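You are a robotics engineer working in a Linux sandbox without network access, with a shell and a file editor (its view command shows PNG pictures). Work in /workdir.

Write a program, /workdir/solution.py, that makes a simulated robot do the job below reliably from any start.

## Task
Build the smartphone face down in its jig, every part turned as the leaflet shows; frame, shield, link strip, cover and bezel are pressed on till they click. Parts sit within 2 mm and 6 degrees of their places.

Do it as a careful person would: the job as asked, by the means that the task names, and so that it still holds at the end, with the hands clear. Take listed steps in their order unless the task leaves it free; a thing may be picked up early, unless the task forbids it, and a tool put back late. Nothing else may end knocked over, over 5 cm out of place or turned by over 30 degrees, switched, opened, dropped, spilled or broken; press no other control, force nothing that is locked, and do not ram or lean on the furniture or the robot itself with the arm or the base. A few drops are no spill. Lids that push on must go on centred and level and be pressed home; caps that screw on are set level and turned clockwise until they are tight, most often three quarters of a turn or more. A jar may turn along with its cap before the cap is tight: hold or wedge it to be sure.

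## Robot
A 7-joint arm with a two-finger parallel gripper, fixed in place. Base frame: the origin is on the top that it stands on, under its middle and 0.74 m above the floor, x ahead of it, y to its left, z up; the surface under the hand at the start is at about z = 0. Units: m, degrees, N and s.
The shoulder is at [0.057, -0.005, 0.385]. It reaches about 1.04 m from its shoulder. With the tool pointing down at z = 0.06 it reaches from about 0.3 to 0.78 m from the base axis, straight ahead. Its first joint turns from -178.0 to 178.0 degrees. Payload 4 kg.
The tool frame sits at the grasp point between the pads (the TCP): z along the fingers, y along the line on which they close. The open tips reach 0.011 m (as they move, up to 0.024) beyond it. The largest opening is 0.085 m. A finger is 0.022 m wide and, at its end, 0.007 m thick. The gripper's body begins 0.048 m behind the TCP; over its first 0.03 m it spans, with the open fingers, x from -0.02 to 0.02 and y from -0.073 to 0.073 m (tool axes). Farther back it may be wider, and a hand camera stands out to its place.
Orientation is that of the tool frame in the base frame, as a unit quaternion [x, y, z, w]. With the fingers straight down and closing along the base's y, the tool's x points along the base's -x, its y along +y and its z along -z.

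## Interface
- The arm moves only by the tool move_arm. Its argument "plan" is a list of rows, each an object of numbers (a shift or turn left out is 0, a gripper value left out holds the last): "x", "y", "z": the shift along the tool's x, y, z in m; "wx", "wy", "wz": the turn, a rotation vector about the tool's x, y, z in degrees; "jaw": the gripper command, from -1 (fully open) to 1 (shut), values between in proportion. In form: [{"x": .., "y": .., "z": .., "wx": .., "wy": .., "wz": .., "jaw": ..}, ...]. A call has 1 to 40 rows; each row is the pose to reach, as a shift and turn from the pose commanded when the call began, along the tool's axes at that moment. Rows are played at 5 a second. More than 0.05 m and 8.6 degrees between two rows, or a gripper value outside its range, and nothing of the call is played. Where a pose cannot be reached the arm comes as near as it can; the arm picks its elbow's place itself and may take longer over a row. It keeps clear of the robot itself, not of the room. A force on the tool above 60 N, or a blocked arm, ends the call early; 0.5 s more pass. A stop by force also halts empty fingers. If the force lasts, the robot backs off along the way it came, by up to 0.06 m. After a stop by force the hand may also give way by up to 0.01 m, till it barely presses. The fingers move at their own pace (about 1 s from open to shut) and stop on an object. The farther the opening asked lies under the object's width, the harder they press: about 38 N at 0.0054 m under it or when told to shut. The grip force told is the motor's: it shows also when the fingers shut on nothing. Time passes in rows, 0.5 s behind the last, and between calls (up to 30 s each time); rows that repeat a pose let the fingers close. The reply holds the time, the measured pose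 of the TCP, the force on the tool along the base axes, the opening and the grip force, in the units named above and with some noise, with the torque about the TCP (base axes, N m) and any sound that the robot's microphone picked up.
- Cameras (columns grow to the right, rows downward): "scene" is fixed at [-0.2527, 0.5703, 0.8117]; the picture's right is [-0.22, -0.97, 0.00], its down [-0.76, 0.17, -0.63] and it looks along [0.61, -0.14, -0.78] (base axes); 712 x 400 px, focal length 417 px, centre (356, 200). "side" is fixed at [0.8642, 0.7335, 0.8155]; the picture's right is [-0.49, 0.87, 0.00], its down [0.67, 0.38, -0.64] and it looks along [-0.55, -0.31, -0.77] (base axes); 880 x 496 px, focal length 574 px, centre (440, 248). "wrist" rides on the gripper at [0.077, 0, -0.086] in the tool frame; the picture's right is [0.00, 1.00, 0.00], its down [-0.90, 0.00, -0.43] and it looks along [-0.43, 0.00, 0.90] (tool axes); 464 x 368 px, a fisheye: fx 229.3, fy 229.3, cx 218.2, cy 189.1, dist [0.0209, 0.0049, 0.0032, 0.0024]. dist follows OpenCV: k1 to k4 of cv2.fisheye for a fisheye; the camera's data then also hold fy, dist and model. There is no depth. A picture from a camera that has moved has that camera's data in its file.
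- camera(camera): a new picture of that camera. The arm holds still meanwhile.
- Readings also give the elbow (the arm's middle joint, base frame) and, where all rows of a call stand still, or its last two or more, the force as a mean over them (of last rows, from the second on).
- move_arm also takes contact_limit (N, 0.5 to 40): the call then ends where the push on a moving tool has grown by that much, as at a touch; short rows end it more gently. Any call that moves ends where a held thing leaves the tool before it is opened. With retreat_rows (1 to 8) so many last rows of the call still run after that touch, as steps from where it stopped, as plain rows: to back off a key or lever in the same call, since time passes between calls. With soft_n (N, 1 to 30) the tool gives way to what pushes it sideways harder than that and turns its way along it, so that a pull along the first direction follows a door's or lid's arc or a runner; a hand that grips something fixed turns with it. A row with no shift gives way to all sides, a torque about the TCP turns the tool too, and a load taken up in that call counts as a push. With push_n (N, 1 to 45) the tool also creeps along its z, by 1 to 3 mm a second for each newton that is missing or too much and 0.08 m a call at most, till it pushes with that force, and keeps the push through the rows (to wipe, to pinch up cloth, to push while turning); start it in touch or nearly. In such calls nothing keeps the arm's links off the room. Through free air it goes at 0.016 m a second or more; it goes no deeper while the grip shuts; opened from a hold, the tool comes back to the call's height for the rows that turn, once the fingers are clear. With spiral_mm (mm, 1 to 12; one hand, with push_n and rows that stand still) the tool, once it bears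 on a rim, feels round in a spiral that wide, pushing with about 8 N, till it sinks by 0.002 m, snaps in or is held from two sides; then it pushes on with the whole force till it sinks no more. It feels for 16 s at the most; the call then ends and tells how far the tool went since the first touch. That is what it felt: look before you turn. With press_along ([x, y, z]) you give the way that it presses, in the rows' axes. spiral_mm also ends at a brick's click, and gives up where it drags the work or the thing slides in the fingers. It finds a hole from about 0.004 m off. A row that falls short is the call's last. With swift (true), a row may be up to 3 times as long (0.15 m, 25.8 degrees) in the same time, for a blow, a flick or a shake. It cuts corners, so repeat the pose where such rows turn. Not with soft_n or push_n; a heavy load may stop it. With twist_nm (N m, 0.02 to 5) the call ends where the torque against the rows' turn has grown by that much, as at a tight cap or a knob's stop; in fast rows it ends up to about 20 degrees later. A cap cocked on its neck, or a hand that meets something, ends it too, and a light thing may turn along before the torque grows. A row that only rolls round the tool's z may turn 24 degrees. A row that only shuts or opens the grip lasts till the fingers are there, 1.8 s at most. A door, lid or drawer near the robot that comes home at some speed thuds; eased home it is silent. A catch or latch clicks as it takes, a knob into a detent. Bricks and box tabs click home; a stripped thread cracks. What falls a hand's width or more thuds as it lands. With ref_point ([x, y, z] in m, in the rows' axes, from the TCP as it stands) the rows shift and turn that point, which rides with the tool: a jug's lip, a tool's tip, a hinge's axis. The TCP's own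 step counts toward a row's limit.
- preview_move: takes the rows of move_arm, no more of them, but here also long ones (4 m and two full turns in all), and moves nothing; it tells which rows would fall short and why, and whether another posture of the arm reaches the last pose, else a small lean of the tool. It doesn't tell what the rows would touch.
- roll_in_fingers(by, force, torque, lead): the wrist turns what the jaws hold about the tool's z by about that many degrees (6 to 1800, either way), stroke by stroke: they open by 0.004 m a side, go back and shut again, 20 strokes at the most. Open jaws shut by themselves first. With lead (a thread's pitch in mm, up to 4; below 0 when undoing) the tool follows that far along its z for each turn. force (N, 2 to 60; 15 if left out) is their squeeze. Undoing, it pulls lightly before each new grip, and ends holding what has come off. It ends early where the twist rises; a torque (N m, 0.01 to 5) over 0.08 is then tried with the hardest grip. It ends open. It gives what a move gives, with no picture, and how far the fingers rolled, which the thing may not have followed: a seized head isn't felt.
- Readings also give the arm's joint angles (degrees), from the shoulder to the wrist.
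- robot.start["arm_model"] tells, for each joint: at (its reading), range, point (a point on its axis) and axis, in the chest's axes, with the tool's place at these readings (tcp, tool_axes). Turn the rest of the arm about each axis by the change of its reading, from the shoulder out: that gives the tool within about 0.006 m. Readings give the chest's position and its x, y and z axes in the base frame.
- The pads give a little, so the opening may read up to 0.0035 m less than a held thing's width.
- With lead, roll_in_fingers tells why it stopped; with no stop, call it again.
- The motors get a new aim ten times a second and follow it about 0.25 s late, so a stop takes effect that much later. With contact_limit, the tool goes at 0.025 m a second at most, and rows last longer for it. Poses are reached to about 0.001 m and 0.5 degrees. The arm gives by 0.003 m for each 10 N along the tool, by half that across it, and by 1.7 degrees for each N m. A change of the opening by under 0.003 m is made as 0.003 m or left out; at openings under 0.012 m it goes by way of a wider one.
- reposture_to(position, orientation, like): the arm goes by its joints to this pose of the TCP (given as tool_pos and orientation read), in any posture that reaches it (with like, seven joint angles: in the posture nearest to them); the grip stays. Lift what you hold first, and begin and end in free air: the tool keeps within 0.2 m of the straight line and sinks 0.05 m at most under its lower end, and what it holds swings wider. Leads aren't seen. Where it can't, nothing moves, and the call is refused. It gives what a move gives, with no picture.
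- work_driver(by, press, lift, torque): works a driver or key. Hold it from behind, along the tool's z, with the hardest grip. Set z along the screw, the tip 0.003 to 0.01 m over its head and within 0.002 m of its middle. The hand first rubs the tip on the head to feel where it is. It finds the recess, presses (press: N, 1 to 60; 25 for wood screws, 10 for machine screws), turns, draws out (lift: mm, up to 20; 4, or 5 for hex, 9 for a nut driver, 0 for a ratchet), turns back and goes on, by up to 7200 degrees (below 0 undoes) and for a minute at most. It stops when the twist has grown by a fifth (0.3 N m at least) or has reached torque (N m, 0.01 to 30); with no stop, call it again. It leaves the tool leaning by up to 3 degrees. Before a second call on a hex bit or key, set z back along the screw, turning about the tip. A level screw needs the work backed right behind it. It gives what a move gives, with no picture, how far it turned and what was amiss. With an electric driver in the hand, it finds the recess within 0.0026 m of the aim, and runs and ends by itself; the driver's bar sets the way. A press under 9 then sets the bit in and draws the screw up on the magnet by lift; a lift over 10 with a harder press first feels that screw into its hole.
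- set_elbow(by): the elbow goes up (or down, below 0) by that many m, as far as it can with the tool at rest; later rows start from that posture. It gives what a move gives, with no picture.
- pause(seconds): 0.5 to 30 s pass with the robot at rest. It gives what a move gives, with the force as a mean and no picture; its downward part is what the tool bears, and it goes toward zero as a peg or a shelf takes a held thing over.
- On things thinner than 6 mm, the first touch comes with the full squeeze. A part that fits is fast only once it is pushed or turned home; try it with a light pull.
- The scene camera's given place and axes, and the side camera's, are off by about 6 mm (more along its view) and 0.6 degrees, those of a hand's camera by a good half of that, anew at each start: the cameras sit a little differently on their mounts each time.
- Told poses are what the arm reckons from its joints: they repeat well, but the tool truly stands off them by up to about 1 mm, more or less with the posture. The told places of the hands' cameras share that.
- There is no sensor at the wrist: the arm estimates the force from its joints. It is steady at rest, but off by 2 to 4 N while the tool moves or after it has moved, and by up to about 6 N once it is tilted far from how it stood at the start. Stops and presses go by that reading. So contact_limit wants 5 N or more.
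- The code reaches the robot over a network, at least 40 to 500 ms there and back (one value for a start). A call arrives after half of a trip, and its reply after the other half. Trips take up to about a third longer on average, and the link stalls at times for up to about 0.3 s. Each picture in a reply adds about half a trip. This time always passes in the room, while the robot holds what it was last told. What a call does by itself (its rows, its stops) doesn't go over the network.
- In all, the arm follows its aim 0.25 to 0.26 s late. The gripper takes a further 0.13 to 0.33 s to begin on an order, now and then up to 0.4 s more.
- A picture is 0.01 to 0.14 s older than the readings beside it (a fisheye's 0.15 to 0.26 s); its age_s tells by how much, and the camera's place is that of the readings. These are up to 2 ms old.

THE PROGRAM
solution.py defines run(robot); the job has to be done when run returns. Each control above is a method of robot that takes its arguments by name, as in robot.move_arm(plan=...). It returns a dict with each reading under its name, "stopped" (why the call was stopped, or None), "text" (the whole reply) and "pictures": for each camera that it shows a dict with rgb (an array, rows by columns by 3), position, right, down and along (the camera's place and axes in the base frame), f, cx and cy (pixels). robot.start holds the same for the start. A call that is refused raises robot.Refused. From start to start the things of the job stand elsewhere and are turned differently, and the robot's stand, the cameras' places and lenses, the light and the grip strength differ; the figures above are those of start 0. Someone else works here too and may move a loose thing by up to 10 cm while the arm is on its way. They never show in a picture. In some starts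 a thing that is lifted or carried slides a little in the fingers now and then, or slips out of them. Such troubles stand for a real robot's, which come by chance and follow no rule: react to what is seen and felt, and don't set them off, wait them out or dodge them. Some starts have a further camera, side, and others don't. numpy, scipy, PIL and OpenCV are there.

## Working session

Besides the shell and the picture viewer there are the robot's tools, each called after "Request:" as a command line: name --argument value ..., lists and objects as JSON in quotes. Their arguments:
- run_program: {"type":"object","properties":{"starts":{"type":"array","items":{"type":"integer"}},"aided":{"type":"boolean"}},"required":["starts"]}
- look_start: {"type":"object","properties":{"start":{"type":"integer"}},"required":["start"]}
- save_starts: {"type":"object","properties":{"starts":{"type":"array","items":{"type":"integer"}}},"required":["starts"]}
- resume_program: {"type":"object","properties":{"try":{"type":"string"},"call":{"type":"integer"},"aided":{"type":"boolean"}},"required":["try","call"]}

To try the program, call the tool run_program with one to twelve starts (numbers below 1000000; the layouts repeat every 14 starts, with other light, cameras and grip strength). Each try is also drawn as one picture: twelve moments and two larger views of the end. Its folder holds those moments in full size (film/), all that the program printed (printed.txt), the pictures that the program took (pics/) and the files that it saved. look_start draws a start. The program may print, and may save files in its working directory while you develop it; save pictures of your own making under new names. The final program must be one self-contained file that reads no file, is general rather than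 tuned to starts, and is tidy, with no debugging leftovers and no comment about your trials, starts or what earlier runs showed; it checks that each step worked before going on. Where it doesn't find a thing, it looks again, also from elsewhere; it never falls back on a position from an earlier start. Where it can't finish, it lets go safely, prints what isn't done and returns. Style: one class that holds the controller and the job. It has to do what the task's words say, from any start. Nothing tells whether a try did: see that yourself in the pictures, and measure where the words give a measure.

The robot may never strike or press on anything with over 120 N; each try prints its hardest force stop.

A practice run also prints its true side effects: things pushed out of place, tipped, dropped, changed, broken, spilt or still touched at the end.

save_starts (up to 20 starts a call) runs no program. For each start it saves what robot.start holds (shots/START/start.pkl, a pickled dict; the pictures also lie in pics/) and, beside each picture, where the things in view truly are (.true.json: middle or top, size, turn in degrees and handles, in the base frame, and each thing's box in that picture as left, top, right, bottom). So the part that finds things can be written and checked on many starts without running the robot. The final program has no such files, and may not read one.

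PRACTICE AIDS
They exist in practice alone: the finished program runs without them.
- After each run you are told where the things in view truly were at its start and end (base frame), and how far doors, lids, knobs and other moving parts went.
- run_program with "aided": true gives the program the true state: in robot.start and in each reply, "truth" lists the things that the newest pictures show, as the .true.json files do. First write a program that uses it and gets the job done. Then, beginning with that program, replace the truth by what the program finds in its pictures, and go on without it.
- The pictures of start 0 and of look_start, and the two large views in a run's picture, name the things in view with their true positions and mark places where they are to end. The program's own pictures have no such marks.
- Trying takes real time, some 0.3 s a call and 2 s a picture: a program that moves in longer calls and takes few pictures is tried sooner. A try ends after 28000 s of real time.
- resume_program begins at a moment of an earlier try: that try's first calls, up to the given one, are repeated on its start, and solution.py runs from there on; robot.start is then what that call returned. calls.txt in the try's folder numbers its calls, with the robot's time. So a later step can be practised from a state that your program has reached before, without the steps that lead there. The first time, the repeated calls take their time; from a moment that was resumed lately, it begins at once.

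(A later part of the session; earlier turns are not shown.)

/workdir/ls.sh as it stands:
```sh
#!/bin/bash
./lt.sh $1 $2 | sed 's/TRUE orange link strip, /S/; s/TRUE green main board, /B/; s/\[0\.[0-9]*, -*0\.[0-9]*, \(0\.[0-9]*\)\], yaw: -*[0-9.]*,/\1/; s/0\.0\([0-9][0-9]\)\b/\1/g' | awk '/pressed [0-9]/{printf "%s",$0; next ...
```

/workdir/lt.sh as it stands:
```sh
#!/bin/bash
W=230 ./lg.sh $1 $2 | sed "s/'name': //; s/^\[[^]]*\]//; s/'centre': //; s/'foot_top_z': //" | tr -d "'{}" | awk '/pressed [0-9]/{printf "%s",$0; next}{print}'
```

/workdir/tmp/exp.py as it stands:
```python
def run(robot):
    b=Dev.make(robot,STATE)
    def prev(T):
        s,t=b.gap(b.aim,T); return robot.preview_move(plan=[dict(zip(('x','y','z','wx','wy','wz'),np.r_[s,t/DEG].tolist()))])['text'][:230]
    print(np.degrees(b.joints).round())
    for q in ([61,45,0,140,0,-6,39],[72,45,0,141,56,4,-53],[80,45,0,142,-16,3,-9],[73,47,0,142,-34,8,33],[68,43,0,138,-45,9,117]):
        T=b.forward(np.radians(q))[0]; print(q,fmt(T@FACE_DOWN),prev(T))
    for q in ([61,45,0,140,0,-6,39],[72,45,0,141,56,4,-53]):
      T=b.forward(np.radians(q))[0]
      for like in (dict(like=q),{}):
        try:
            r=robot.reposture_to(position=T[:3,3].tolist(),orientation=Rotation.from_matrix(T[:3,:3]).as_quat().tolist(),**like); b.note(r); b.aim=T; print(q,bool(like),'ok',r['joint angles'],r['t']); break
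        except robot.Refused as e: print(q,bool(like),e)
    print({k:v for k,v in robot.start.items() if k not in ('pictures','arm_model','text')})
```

```bash
cd /workdir; for r in 026 027 028; do echo "== $r"; grep -E "TWO|pressed|TRUE" runs/${r}_start9/log.txt | sed -E "s/^\[([0-9]+) t[0-9.]+\] //; s/'name': //; s/'centre': //; s/ +TRUE//; s/'(orange link strip|green main board)'/\1/" | tr -d "{}'" | awk '/TWO|pressed/{printf "\n%s",$0;next}{printf " |%s",$0}' | sed -E 's/orange link strip,/S/g; s/green main board,/B/g' | cut -c1-210 | awk 'NR%2==0 || /TWO/' | head -34; done
```

```text
== 026
pressed 0 [-0.2  0.4  0.4] 0.042 -0.8 0 | B [0.4, -0.081, 0.029], yaw: 135.0, tilt: 0, foot_top_z: [0.026, 0.032] | S [0.429, -0.049, 0.033], yaw: 132.0, tilt: 0, foot_top_z: [0.032, 0.034]
pressed 2 [ 0.3 -0.3 -0.1] 0.042 4.2 0 | B [0.4, -0.082, 0.028], yaw: 135.0, tilt: 0, foot_top_z: [0.025, 0.032] | S [0.429, -0.05, 0.032], yaw: 132.0, tilt: 0, foot_top_z: [0.031, 0.034]
pressed 4 [ 0.3 -0.4 -0.8] 0.0423 8.3 0 | B [0.4, -0.081, 0.028], yaw: 135.0, tilt: 1, foot_top_z: [0.025, 0.032] | S [0.43, -0.05, 0.032], yaw: 132.0, tilt: 0, foot_top_z: [0.03, 0.033]
pressed 8 [ 0.6 -0.2 -1.3] 0.0432 15.3 0 | B [0.401, -0.081, 0.028], yaw: 135.0, tilt: 1, foot_top_z: [0.025, 0.032] | S [0.43, -0.05, 0.032], yaw: 132.0, tilt: 0, foot_top_z: [0.03, 0.033]
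pressed 12 [ 0.4 -0.5 -1.8] 0.0441 21.9 0 | B [0.401, -0.081, 0.028], yaw: 135.0, tilt: 1, foot_top_z: [0.025, 0.032] | S [0.43, -0.05, 0.031], yaw: 132.0, tilt: 0, foot_top_z: [0.03, 0.033]
pressed 16 [ 0.4 -0.2 -2.1] 0.0447 31.5 0 | B [0.401, -0.08, 0.028], yaw: 135.0, tilt: 1, foot_top_z: [0.024, 0.032] | S [0.43, -0.05, 0.031], yaw: 132.0, tilt: 0, foot_top_z: [0.029, 0.032]
pressed 20 [ 0.2 -0.3 -2.5] 0.0456 38.2 0 | B [0.401, -0.08, 0.028], yaw: 135.0, tilt: 1, foot_top_z: [0.024, 0.031] | S [0.43, -0.05, 0.031], yaw: 132.0, tilt: 0, foot_top_z: [0.029, 0.032]
pressed 24 [ 0.4 -0.4 -3.1] 0.0471 47.8 0 | B [0.401, -0.08, 0.028], yaw: 135.0, tilt: 1, foot_top_z: [0.024, 0.031] | S [0.43, -0.05, 0.031], yaw: 132.0, tilt: 0, foot_top_z: [0.029, 0.032] | B [0.4, -0.081, 0
== 027
pressed 6 0 roll 5.9 [ 0.  -0.3  0.3] 0.0429 -0.0 0 | B [0.399, -0.081, 0.029], yaw: 135.0, tilt: 0, foot_top_z: [0.026, 0.032] | S [0.429, -0.05, 0.033], yaw: 134.0, tilt: 0, foot_top_z: [0.032, 0.034]
pressed 6 6 roll 5.4 [-0.3 -1.4 -1.6] 0.0441 9.8 0 | B [0.401, -0.08, 0.028], yaw: 135.0, tilt: 1, foot_top_z: [0.025, 0.032] | S [0.43, -0.049, 0.033], yaw: 134.0, tilt: 1, foot_top_z: [0.031, 0.034]
pressed 6 12 roll 4.8 [-1.1 -2.6 -3.4] 0.0456 18.8 0 | B [0.401, -0.08, 0.028], yaw: 135.0, tilt: 1, foot_top_z: [0.025, 0.031] | S [0.43, -0.049, 0.033], yaw: 134.0, tilt: 1, foot_top_z: [0.031, 0.034]
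pressed 6 18 roll 5.0 [-0.1 -2.3 -6.2] 0.048 30.6 0 | B [0.401, -0.08, 0.028], yaw: 135.0, tilt: 1, foot_top_z: [0.025, 0.031] | S [0.431, -0.049, 0.031], yaw: 134.0, tilt: 1, foot_top_z: [0.029, 0.033]
pressed 6 24 roll 6.8 [  7.4   6.8 -13.5] 0.0513 24.2 0 | B [0.4, -0.082, 0.028], yaw: 135.0, tilt: 2, foot_top_z: [0.025, 0.032] | S [0.429, -0.051, 0.031], yaw: 134.0, tilt: 0, foot_top_z: [0.029, 0.032]
pressed 4 27 roll 4.3 [  3.7   2.4 -21.4] 0.0576 12.2 0 | B [0.4, -0.081, 0.028], yaw: 135.0, tilt: 2, foot_top_z: [0.025, 0.032] | S [0.429, -0.051, 0.031], yaw: 134.0, tilt: 0, foot_top_z: [0.03, 0.032]
pressed 2 27 roll 2.7 [  3.    2.1 -20. ] 0.0567 12.5 0 | B [0.399, -0.081, 0.028], yaw: 135.0, tilt: 2, foot_top_z: [0.025, 0.032] | S [0.428, -0.051, 0.031], yaw: 134.0, tilt: 0, foot_top_z: [0.03, 0.032]
pressed 0 27 roll 0.8 [  2.2   1.6 -20.5] 0.0588 11.7 0 | B [0.399, -0.081, 0.028], yaw: 135.0, tilt: 2, foot_top_z: [0.025, 0.032] | S [0.428, -0.051, 0.031], yaw: 134.0, tilt: 0, foot_top_z: [0.03, 0.032]
pressed 10 0 roll 9.7 [ 0.2 -0.1  0.8] 0.0459 2.9 0 | B [0.4, -0.081, 0.029], yaw: 135.0, tilt: 0, foot_top_z: [0.025, 0.032] | S [0.43, -0.05, 0.033], yaw: 123.0, tilt: 0, foot_top_z: [0.031, 0.034]
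pressed 10 6 roll 9.3 [-2.2 -2.3 -0.6] 0.0456 15.3 0 | B [0.401, -0.081, 0.028], yaw: 135.0, tilt: 0, foot_top_z: [0.025, 0.032] | S [0.431, -0.05, 0.033], yaw: 123.0, tilt: 0, foot_top_z: [0.031, 0.034]
pressed 10 12 roll 10.2 [ 2.2  2.8 -7.1] 0.0483 11.1 0 | B [0.401, -0.081, 0.029], yaw: 135.0, tilt: 2, foot_top_z: [0.025, 0.032] | S [0.431, -0.049, 0.031], yaw: 121.0, tilt: 0, foot_top_z: [0.03, 0.032]
pressed 10 18 roll 10.9 [ 2.8  2.9 -8.2] 0.0492 22.2 0 | B [0.401, -0.081, 0.028], yaw: 135.0, tilt: 2, foot_top_z: [0.025, 0.032] | S [0.431, -0.05, 0.031], yaw: 120.0, tilt: 1, foot_top_z: [0.029, 0.032]
pressed 10 24 roll 11.9 [  3.7   3.3 -10.4] 0.0525 32.8 0 | B [0.401, -0.081, 0.028], yaw: 135.0, tilt: 2, foot_top_z: [0.025, 0.032] | S [0.431, -0.05, 0.031], yaw: 120.0, tilt: 1, foot_top_z: [0.029, 0.032]
pressed 8 27 roll 10.6 [  6.2   5.2 -10.6] 0.0519 37.2 0 | B [0.4, -0.082, 0.028], yaw: 135.0, tilt: 2, foot_top_z: [0.025, 0.032] | S [0.43, -0.051, 0.03], yaw: 120.0, tilt: 1, foot_top_z: [0.029, 0.032]
pressed 6 27 roll 8.7 [  5.8   4.9 -10.1] 0.0525 38.7 0 | B [0.4, -0.082, 0.028], yaw: 135.0, tilt: 2, foot_top_z: [0.024, 0.032] | S [0.43, -0.052, 0.03], yaw: 120.0, tilt: 1, foot_top_z: [0.029, 0.032]
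pressed 4 27 roll 4.6 [ -1.9  -3.3 -21.9] 0.0615 17.3 0 | B [0.4, -0.082, 0.029], yaw: 135.0, tilt: 3, foot_top_z: [0.025, 0.033] | S [0.429, -0.052, 0.031], yaw: 122.0, tilt: 1, foot_top_z: [0.03, 0.033]
== 028
TWO (-10, 34.5, 33, -3, -3, 50, 0)
pressed 2 roll -0.1 [-0.1 -0.2 -0.3] 0.0309 [1. 1. 2.] M -0.1 0 | B [0.4, -0.081, 0.028], yaw: 135.0, tilt: 0, foot_top_z: [0.025, 0.032] | S [0.429, -0.049, 0.033], yaw: 134.0, tilt: 2, foot_top_z: [0.03, 0.03
pressed 6 roll -0.2 [-0.9 -0.5 -0.8] 0.0312 [1. 2. 9.] M -0.17 0 | B [0.4, -0.081, 0.028], yaw: 135.0, tilt: 0, foot_top_z: [0.025, 0.031] | S [0.43, -0.05, 0.032], yaw: 134.0, tilt: 2, foot_top_z: [0.03, 0.035
pressed 10 roll -0.1 [-0.6  0.2 -1.2] 0.0321 [ 1.  2. 19.] M -0.15 0 | B [0.4, -0.081, 0.028], yaw: 135.0, tilt: 1, foot_top_z: [0.025, 0.031] | S [0.43, -0.05, 0.032], yaw: 134.0, tilt: 1, foot_top_z: [0.03, 0
pressed 14 roll -0.0 [-0.4  0.  -1.6] 0.0327 [ 1.  3. 26.] M -0.17 0 | B [0.401, -0.08, 0.028], yaw: 135.0, tilt: 1, foot_top_z: [0.025, 0.031] | S [0.43, -0.05, 0.031], yaw: 134.0, tilt: 1, foot_top_z: [0.029,
pressed 18 roll -0.1 [-0.4  0.3 -2. ] 0.0336 [ 1.  5. 36.] M -0.25 0 | B [0.401, -0.08, 0.028], yaw: 135.0, tilt: 1, foot_top_z: [0.024, 0.031] | S [0.43, -0.049, 0.031], yaw: 134.0, tilt: 1, foot_top_z: [0.029
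pressed 22 roll -0.3 [-0.5 -0.3 -2.2] 0.0345 [ 1.  6. 43.] M -0.37 0 | B [0.401, -0.08, 0.028], yaw: 135.0, tilt: 1, foot_top_z: [0.024, 0.031] | S [0.43, -0.05, 0.031], yaw: 133.0, tilt: 1, foot_top_z: [0.029,
pressed 26 roll -0.2 [-1.1  0.2 -2.8] 0.0468 [1. 2. 5.] M 0.03 1 | B [0.4, -0.081, 0.028], yaw: 135.0, tilt: 0, foot_top_z: [0.025, 0.032] | S [0.43, -0.05, 0.031], yaw: 136.0, tilt: 0, foot_top_z: [0.03, 0.033
```

```bash
cd /workdir; for f in runs/04[345]_*/log.txt runs/050_*/log.txt; do awk -v f=${f:5:12} '/PLAN/{n=$4" "$5; c=substr($1,2)} /SLIP/{print f, n, substr($1,2)-c, $4, $0}' $f; done | sed -E 's/\[[0-9]+ t[0-9.]+\] +SLIP (move_arm|reposture_to|pause)//' | cut -c1-170 | head -40; cat e_r.py | head -40
```

```text
043_start141 battery [111.12, 10 move_arm  stopped in row 4: the held thing left the tool; the commanded pose is now the measured one [111.8, 445.1, 61.2] [164.4, 4.1, 14
043_start145 display [823.21, 13 reposture_to  the held thing left the tool; the commanded pose is now the measured one [599.5, -107.4, 69.4] [47.2, 39.2, -0.1] 0.0564 0.
044_start150 frame [737.41, 10 reposture_to  the held thing left the tool; the commanded pose is now the measured one [696.1, -156.8, 59.7] [127.2, 1.1, -0.9] 0.0563 0.1
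044_start154 display [196.6, 14 move_arm  stopped in row 5: the held thing left the tool; the commanded pose is now the measured one [341.1, 345.1, 51.6] [90.2, -24.4, 0.
044_start154 battery [395.9, 12 reposture_to  the held thing left the tool; the commanded pose is now the measured one [343.0, 373.0, 68.9] [-88.1, 0.0, -0.2] 0.0488 0.0
044_start154 shield [32.37, 11 reposture_to  the held thing left the tool; the commanded pose is now the measured one [277.3, 375.6, 69.4] [-0.2, 0.1, -0.3] 0.016 0.0
044_start155 battery [156.49, 11 reposture_to  the held thing left the tool; the commanded pose is now the measured one [421.3, 339.3, 69.5] [96.3, 0.2, 0.0] 0.0484 0.0
044_start156 battery [436.92, 11 reposture_to  the held thing left the tool; the commanded pose is now the measured one [572.0, -121.0, 69.4] [-134.8, -0.2, 0.2] 0.0493 0
045_start163 charging board 14 reposture_to  the held thing left the tool; the commanded pose is now the measured one [442.9, 6.7, 73.1] [-45.9, 30.4, 2.3] 0.0101 0.1
045_start164 frame [737.09, 11 reposture_to  the held thing left the tool; the commanded pose is now the measured one [531.2, -71.9, 62.4] [57.4, -0.3, -0.2] 0.0563 0.1
045_start168 display [196.89, 11 reposture_to  the held thing left the tool; the commanded pose is now the measured one [334.5, 359.9, 68.7] [94.2, -10.8, 0.8] 0.0542 0.0
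045_start170 link strip 15 move_arm  stopped in row 1: the held thing left the tool; the commanded pose is now the measured one [591.0, -97.8, 70.8] [-133.7, 0.2, -0.2] 0
045_start172 battery [579.34, 12 reposture_to  the held thing left the tool; the commanded pose is now the measured one [583.3, -56.3, 70.4] [62.2, 2.3, 2.0] 0.0483 0.0
050_start174 charging board 11 reposture_to  the held thing left the tool; the commanded pose is now the measured one [177.9, 360.8, 69.0] [-1.1, -0.0, -0.1] 0.0099 0.0
050_start174 charging board 13 reposture_to  the held thing left the tool; the commanded pose is now the measured one [536.8, 278.8, 80.2] [-70.2, 34.2, -5.6] 0.0096 0.1
050_start186 battery [577.07, 11 move_arm  stopped in row 5: the held thing left the tool; the commanded pose is now the measured one [579.4, 74.2, 75.0] [96.0, 6.3, 7.8]
050_start187 display [845.24, 12 reposture_to  the held thing left the tool; the commanded pose is now the measured one [582.6, -109.6, 69.7] [45.2, 40.1, -0.1] 0.0564 0.
050_start188 shield [203.91, 17 reposture_to  the held thing left the tool; the commanded pose is now the measured one [399.7, 305.3, 73.7] [-92.2, -9.6, 0.6] 0.0144 0.0
050_start191 shield [287.94, 16 move_arm  stopped in row 3: the held thing left the tool; the commanded pose is now the measured one [282.2, 53.9, 41.2] [-158.4, -16.9, 2
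050_start193 frame [723.42, 9 move_arm  stopped in row 3: the held thing left the tool; the commanded pose is now the measured one [724.6, -196.9, 36.8] [45.3, -10.2, 0.1
050_start194 battery [578.14, 11 move_arm  stopped in row 5: the held thing left the tool; the commanded pose is now the measured one [577.9, 466.1, 69.7] [16.6, -0.1, -0
KEY={'motor':'motor','shield':'shield','bezel':'bezel','silver camera':'silver','loudspeaker':'loudspeaker','charging board':'charging','earpiece':'earpiece','gold camera':'gold'}
def tumble(b,name):
    """one quarter turn away from upright"""
    views=b.locate(name); tr(b,KEY[name])
    up=b.models[name]['frame'][:3,2]
    turns=np.radians(TUMBLES[1:]) if up[2]>.5 else [np.cross(up,(0,0,-65*DEG))]
    options=[]
    for spot,turn in itertools.product(b.free_spots(name,.011)[:8],turns):
        corners=b.apply(b.pose(turn=turn),b.corners_of(name))
        spot=spot@b.pose(-np.append(corners.mean(0)[:2],corners[:,2].min()),turn)
        plan=b.plan_grip(name,b.poses[name],spot)
        if plan: options.append(dict(plan,spot=spot))
    if not options: b.log('no tumble'); return
    plan=min(options,key=lambda o:o['cost']); b.take(name,plan,views); b.set_down(plan['spot']); b.open_to(.085)
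def run(robot):
    global STEPS
    b=Dev.make(robot,STATE)
    try:
        b.prepare()
        far=np.linalg.norm((b.poses['cover'][:3,3]-b.shoulder)[:2])>.835
        for name,base,place in STEPS[:2]+(STEPS[-2:-1] if far else ()):
            b.log('=====',name); b.install(name)
        if not far:
            names=('shield','motor','bezel','silver camera') if b.poses['jig'][0,3]<.4 else ('loudspeaker','charging board','earpiece','gold camera')
            for name in names:
                b.log('=====',name); b.open_to(.085)
                try:
                    for k in range(2):
                        if b.models[name]['frame'][2,2]>-.5: tumble(b,name)
                    b.log('RIGHT IT')
                    for k in range(5):
                        b.open_to(.085); views=b.locate(name); tr(b,KEY[name])
                        if b.upright(name): break
                        b.bring(name,views)
                    b.install(name) if name in ('motor','silver camera','loudspeaker','charging board','earpiece','gold camera') else b.carry(name,views,dict(b.plan_grip(name,b.poses[name],b.stand_of(name)),spot=b.stand_of(name)))
                except (Trouble,Stuck,TypeError) as e: b.let_go()
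    except Exception: print(traceback.format_exc()[-700:])
```

```bash
cd /workdir && ls && wc -l src/*.py && cat mk.py
```

```text
ba.py
bench.py
body.py
cal0.npy
cal0.py
cal1.npy
cal1.py
crop.py
dev.py
e_g.py
e_g1.py
e_g2.py
e_g3.py
e_gold.py
e_id.py
e_job.py
e_r.py
e_survey.py
e_true.py
e_x1.py
e_x2.py
e_x3.py
e_x4.py
e_x5.py
e_x6.py
e_x7.py
ed.py
gs.py
lg.sh
lib0.py
lib1.py
ls.sh
lt.sh
meas.py
mk.py
mkck.py
mkvar.py
ms.py
off.py
off2.py
p1.py
p35.py
p36.py
p37.py
p38.py
p39.py
p40.py
p41.py
p42.py
p43.py
p44.py
p45.py
p46.py
p47.py
p48.py
p49.py
p50.py
p51.py
p52.py
p53.py
p54.py
p55.py
p56.py
p57.py
p58.py
p59.py
p60.py
p61.py
pics
runs
seq.sh
sh.py
shots
solution.py
src
start0
t1.py
t10.py
t11.py
t12.py
t13.py
t14.py
t15.py
t16.py
t17.py
t18.py
t19.py
t2.py
t20.py
t21.py
t22.py
t23.py
t24.py
t25.py
t26.py
t27.py
t28.py
t29.py
t3.py
t30.py
t31.py
t32.py
t33.py
t34.py
t35.py
t36.py
t37.py
t38.py
t39.py
t4.py
t5.py
t6.py
t7.py
t8.py
t9.py
tmp
truth.py
viz.py
   115 src/00_head.py
    42 src/10_init.py
   373 src/20_vision.py
   229 src/30_arm.py
   470 src/40_find.py
   200 src/50_plan.py
   410 src/60_job.py
     4 src/90_run.py
  1843 total
"""mk.py [exp.py [checkpoint.pkl]] : builds solution.py"""
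import sys,glob,base64,zlib
s=''.join(open(f).read() for f in sorted(glob.glob('src/*.py')))
if len(sys.argv)>1:
    state=repr(base64.b64encode(zlib.compress(open(sys.argv[2],'rb').read())).decode()) if len(sys.argv)>2 else 'None'
    s+=open('dev.py').read()+f'\nSTATE={state}\n'+open(sys.argv[1]).read()
else:
    s=''.join(l for l in s.splitlines(True) if not l.strip().startswith('self.log('))
open('solution.py','w').write(s)
compile(s,'solution.py','exec')
```

```bash
cd /workdir && python3 mk.py && wc -l solution.py && grep -nE 'self\.log|fmt\(|pickle|truth|open\(' solution.py; awk 'length>124' solution.py | wc -l; cp solution.py tmp/final_051.py; cat src/00_head.py src/10_init.py src/90_run.py
```

```text
1822 solution.py
0
"""Builds the smartphone face down in its jig, with every part turned as the leaflet shows."""
import contextlib
import functools
import itertools

import cv2
import numpy as np
from scipy.spatial.transform import Rotation

MM = 1e-3
DEG = np.pi / 180

# Typical look of each surface, and how far its hue may stray.
COLOURS = {
    'table': ((130, 157, 138), .06), 'tray': ((86, 108, 148), .11), 'dark': ((60, 61, 61), .09),
    'grey': ((175, 177, 178), .06), 'white': ((225, 222, 212), .06), 'red': ((190, 75, 63), .2),
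    'orange': ((215, 145, 85), .15), 'yellow': ((222, 192, 62), .18), 'gold': ((215, 185, 85), .2),
    'copper': ((200, 120, 65), .19), 'teal': ((68, 142, 128), .13), 'green': ((60, 108, 74), .14),
    'blue': ((50, 80, 128), .15), 'slate': ((85, 85, 85), .07), 'navy': ((32, 35, 46), .1),
    'lens': ((60, 61, 61), .11),
}
# The surfaces that a plain face of some colour may be mistaken for.
LOOKALIKES = {'copper': ('orange', 'red'), 'gold': ('yellow',), 'dark': ('dark', 'slate'), 'grey': ('grey',)}

# The stands that are moulded into the small tray, by the part that each is made for: (x, y, width, length) in mm.
STANDS = {
    'battery': (-95, 48, 43, 46), 'main board': (-5, 62, 43, 21), 'shield': (68, 62, 15, 16),
    'bezel': (-80, -14, 25, 12), 'loudspeaker': (-10, 0, 12, 12), 'charging board': (44, 0, 16, 12),
    'link strip': (108, -28, 8, 60), 'earpiece': (-108, -62, 17, 12), 'gold camera': (-58, -62, 10, 12),
    'silver camera': (-10, -62, 12, 12), 'motor': (40, -62, 10, 12),
}

# Each thing is a stack of plates: (x, y, width, length, bottom, top, colour), in mm from the middle of
# its underside, with y toward the top end of the phone. A length of 0 makes the plate a disc.
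MODELS = {
    'jig': [(0, 0, 100, 166, 0, 13.3, 'slate'), (0, 0, 48, 112, 13.3, 20, 'red')]
    + [(a * 32.4, b * 57, 3.6, 20, 13.3, 26, 'white') for a in (-1, 1) for b in (-1, 1)]
    + [(a * 24.2, b * 65.3, 13, 3.4, 13.3, 26, 'white') for a in (-1, 1) for b in (-1, 1)],
    'display': [(0, 0, 60, 126, 0, 3, 'dark'), (0, 0, 55.3, 121.3, 3, 3, 'grey'), (0, 2.8, 46.5, 54.8, 3, 3, 'orange'),
                (0, -46.9, 22.2, 20.3, 3, 3, 'orange'), (0, -45, 9, 7.2, 3, 3, 'dark'), (0, 54.2, 5.8, 0, 3, 3, 'dark')],
    'frame': [(0, 0, 60, 126, 0, 2.5, 'grey')]
    + [(a * 17.7, -14.35, 8.8, 46.2, 2.5, 2.5, 'yellow') for a in (-1, 1)]
    + [(a * 27.55, 0, 1.6, 123.4, 2.5, 5, 'dark') for a in (-1, 1)]
    + [(0, y, 53.5, 1.6, 2.5, 5, 'dark') for y in (-60.9, -43.3, 14.6, 43.7, 60.9)]
    + [(x, y, 1.6, 16, 2.5, 5, 'dark') for x, y in ((-10.35, -52.1), (12.4, -52.1), (-4.45, 52.3), (10.6, 52.3))],
    'motor': [(0, 0, 12.7, 14.8, 0, 5.8, 'grey'), (0, 0, 8.8, 0, 5.8, 5.8, 'red')],
    'charging board': [(0, 0, 20.1, 14.8, 0, 3, 'blue'), (-1.1, -4, 8.7, 6.8, 3, 4.7, 'grey'),
                       (0, 4.2, 10.1, 4, 3, 4.5, 'dark'), (0, 4.2, 8, 1.4, 4.5, 4.5, 'gold')],
    'loudspeaker': [(0, 0, 14.8, 14.8, 0, 5.7, 'dark'), (0, 0, 10.7, 11.3, 5.7, 5.7, 'grey'),
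                    (0, 0, 7.6, 8.3, 5.7, 5.7, 'dark')],
    'silver camera': [(0, 0, 14.7, 14.6, 0, 5.2, 'grey'), (0, 0, 10.8, 0, 5.2, 7, 'dark')],
    'gold camera': [(0, 0, 12.6, 14.6, 0, 4.6, 'gold'), (0, 0, 8.1, 0, 4.6, 6.4, 'lens')],
    'earpiece': [(0, 0, 20.8, 14.7, 0, 5.6, 'white'), (0, 0, 14.4, 4.6, 5.6, 5.6, 'dark')],
    'main board': [(0, 0, 52.3, 26.2, 0, 3.5, 'green'), (-15.6, 0, 15.6, 16.6, 3.5, 5.6, 'dark'),
                   (3, 4.5, 8, 9.2, 3.5, 4.2, 'dark'), (17, -3, 13.8, 13.8, 3.5, 4.4, 'grey'),
                   (1, -8.5, 10.1, 4, 3.5, 4.5, 'dark'), (1, -8.5, 8, 1.4, 4.5, 4.5, 'gold')],
    'battery': [(0, 0, 52.1, 54.7, 0, 5, 'dark'), (0, 23, 51.8, 8.7, 5, 5, 'yellow')],
    'shield': [(0, 0, 18.5, 19.5, 0, 2.8, 'copper')],
    'link strip': [(0, 0, 10, 62.6, 0, 1.5, 'orange')] + [(0, b * 34.1, 11.8, 5.8, 0, 2.4, 'grey') for b in (-1, 1)],
    'cover': [(0, 0, 60, 126, 0, 9, 'teal'), (10.6, 52.3, 27, 11, 9, 11, 'dark')],
    'bezel': [(0, 0, 30.1, 14.1, 0, 4.2, 'dark')] + [(a * 7.5, 0, 8, 0, 4.2, 4.2, 'navy') for a in (-1, 1)],
    'small tray': [(0, 0, 300, 210, 0, 4, 'tray')] + [(*stand, 4, 11, 'tray') for stand in STANDS.values()]
    + [(a * 147.5, 0, 5, 210, 0, 11, 'tray') for a in (-1, 1)] + [(0, b * 102.5, 300, 5, 0, 11, 'tray') for b in (-1, 1)],
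    'large tray': [(0, 0, 300, 190, 0, 4, 'tray'), (0, 0, 50, 116, 4, 11, 'tray'), (92, 0, 50, 116, 4, 11, 'tray')]
    + [(a * 147.5, 0, 5, 190, 0, 11, 'tray') for a in (-1, 1)] + [(0, b * 92.5, 300, 5, 0, 11, 'tray') for b in (-1, 1)],
}

# The steps: each part, what it is set on, and where on that (mm). All parts are turned as the jig is.
# The order is the leaflet's but for the main board: the link strip clicks with free room beneath it, so the
# board waits on the battery till it has, and only then goes into its pocket.
STEPS = (
    ('display', 'jig', (0, 0, 20)),
    ('frame', 'display', (0, 0, 3)),
    ('motor', 'frame', (20, -52.1, 2.5)),
    ('charging board', 'frame', (1, -52.1, 2.5)),
    ('loudspeaker', 'frame', (-18.95, -52.1, 2.5)),
    ('silver camera', 'frame', (19.05, 52.3, 2.5)),
    ('gold camera', 'frame', (3.05, 52.3, 2.5)),
    ('earpiece', 'frame', (-16, 52.3, 2.5)),
    ('battery', 'frame', (0, -14.3, 2.5)),
    ('main board', 'battery', (0, 12, 5)),
    ('shield', 'main board', (-15.6, 0, 4.7)),
    ('link strip', 'main board', (1, -42.8, 4.8)),
    ('main board', 'frame', (0, 29.15, 2.5)),
    ('cover', 'frame', (0, 0, 2.5)),
    ('bezel', 'cover', (10.6, 52.3, 9.4)),
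)
TRAYS = ('small tray', 'large tray')
PARTS = tuple(dict.fromkeys(step[0] for step in STEPS))
# In how many turns a thing looks the same.
SYMMETRY = {'loudspeaker': 4, 'silver camera': 4, 'motor': 2, 'gold camera': 2, 'earpiece': 2, 'shield': 2,
            'link strip': 2, 'bezel': 2, 'small tray': 2, 'large tray': 2}
# How high a part's sides are, where that is more than its lowest plate (mm).
FLANKS = {'charging board': 4.6, 'link strip': 1.5}
CLICKING = ('frame', 'shield', 'link strip', 'cover', 'bezel')
# The ways in which a small part may come to lie, as turns from upright: on its face, or on one of its edges.
TUMBLES = ((0, 180, 0), (90, 0, 0), (-90, 0, 0), (0, 90, 0), (0, -90, 0))

FACE_DOWN = np.diag([-1.0, 1.0, -1.0, 1.0])
CAMERA = np.array([.077, 0, -.086])
PAD = np.array([0, 0, .02])
CRUISE = .048  # the height that clears all things on the bench
PLAY = .008  # how much wider than a part the fingers open to take it
RELEASE = .004  # and to let go of it
SQUEEZE = .0035  # how much narrower they are told to be while they hold it
PUSH_OPENING = .03  # the opening at which one finger of a leaning hand stands out enough to push
BLUNT = .0023  # the end of a finger that has no pad
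PITCH_BITE = (0, 10, 20, 60), (0, .8, .6, -1.1)  # what a pitch of the hand (degrees) adds to a shallow grip's worth (mm)
HOVER = .0015  # how far above its seat a part rests before it clicks
CATCH = .0043  # how far above its seat the link strip is clear of its catch, which can flick the loose board away
SMALL = .035  # the length up to which a part can turn over as it falls
AWKWARD = 6  # the cost from which a grip is worth preparing for
LEAFLET = np.array([.21, .1485, .002])
CORNERS = np.array(list(itertools.product((-1, 1), repeat=3)))
EDGES = np.array([point for point in itertools.product(range(-3, 4), repeat=3) if sorted(map(abs, point))[1] == 3]) / 3


class Trouble(Exception):
    """A step went wrong in a way that a new attempt may mend."""


class OutOfReach(Trouble):
    """The arm cannot get to a pose."""


class Stuck(Exception):
    """The job cannot go on."""


class PhoneBuilder:
    """The controller of the arm and the job that it does."""

    def __init__(self, robot):
        self.robot = robot
        self.attitudes = {name: self.build_attitudes(name) for name in MODELS}
        self.models = {name: attitudes[0] for name, attitudes in self.attitudes.items()}
        self.poses = {}
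        self.seats = {name: (base, place) for name, base, place in reversed(STEPS)}
        self.fitted, self.astray = set(), set()
        self.failed_holds = {name: [] for name in PARTS}
        self.shoved, self.overview = [], []
        self.table = 0.0
        self.snaps = 0
        self.cameras = [name for name in robot.start['pictures'] if name != 'wrist']
        self.held = self.held_width = self.grip = self.leaflet = None
        self.mount = np.eye(4)
        self.balance = np.ones(3, np.float32)
        chain, chest = robot.start['arm_model'], np.array(robot.start['chest position'])
        axes = np.array(chain['axis'])
        self.chain = list(zip(np.array(chain['point']) + chest, axes / np.linalg.norm(axes, axis=1)[:, None],
                              np.radians(chain['at'])))
        self.limits = np.radians(chain['range'])
        self.chain_end = self.pose(chain['tcp'] + chest, Rotation.from_matrix(np.transpose(chain['tool_axes'])).as_rotvec())
        self.shoulder = np.append(self.chain[0][0][:2], chest[2])
        self.note(robot.start)
        self.aim = self.tool



def run(robot):
    PhoneBuilder(robot).build()
```

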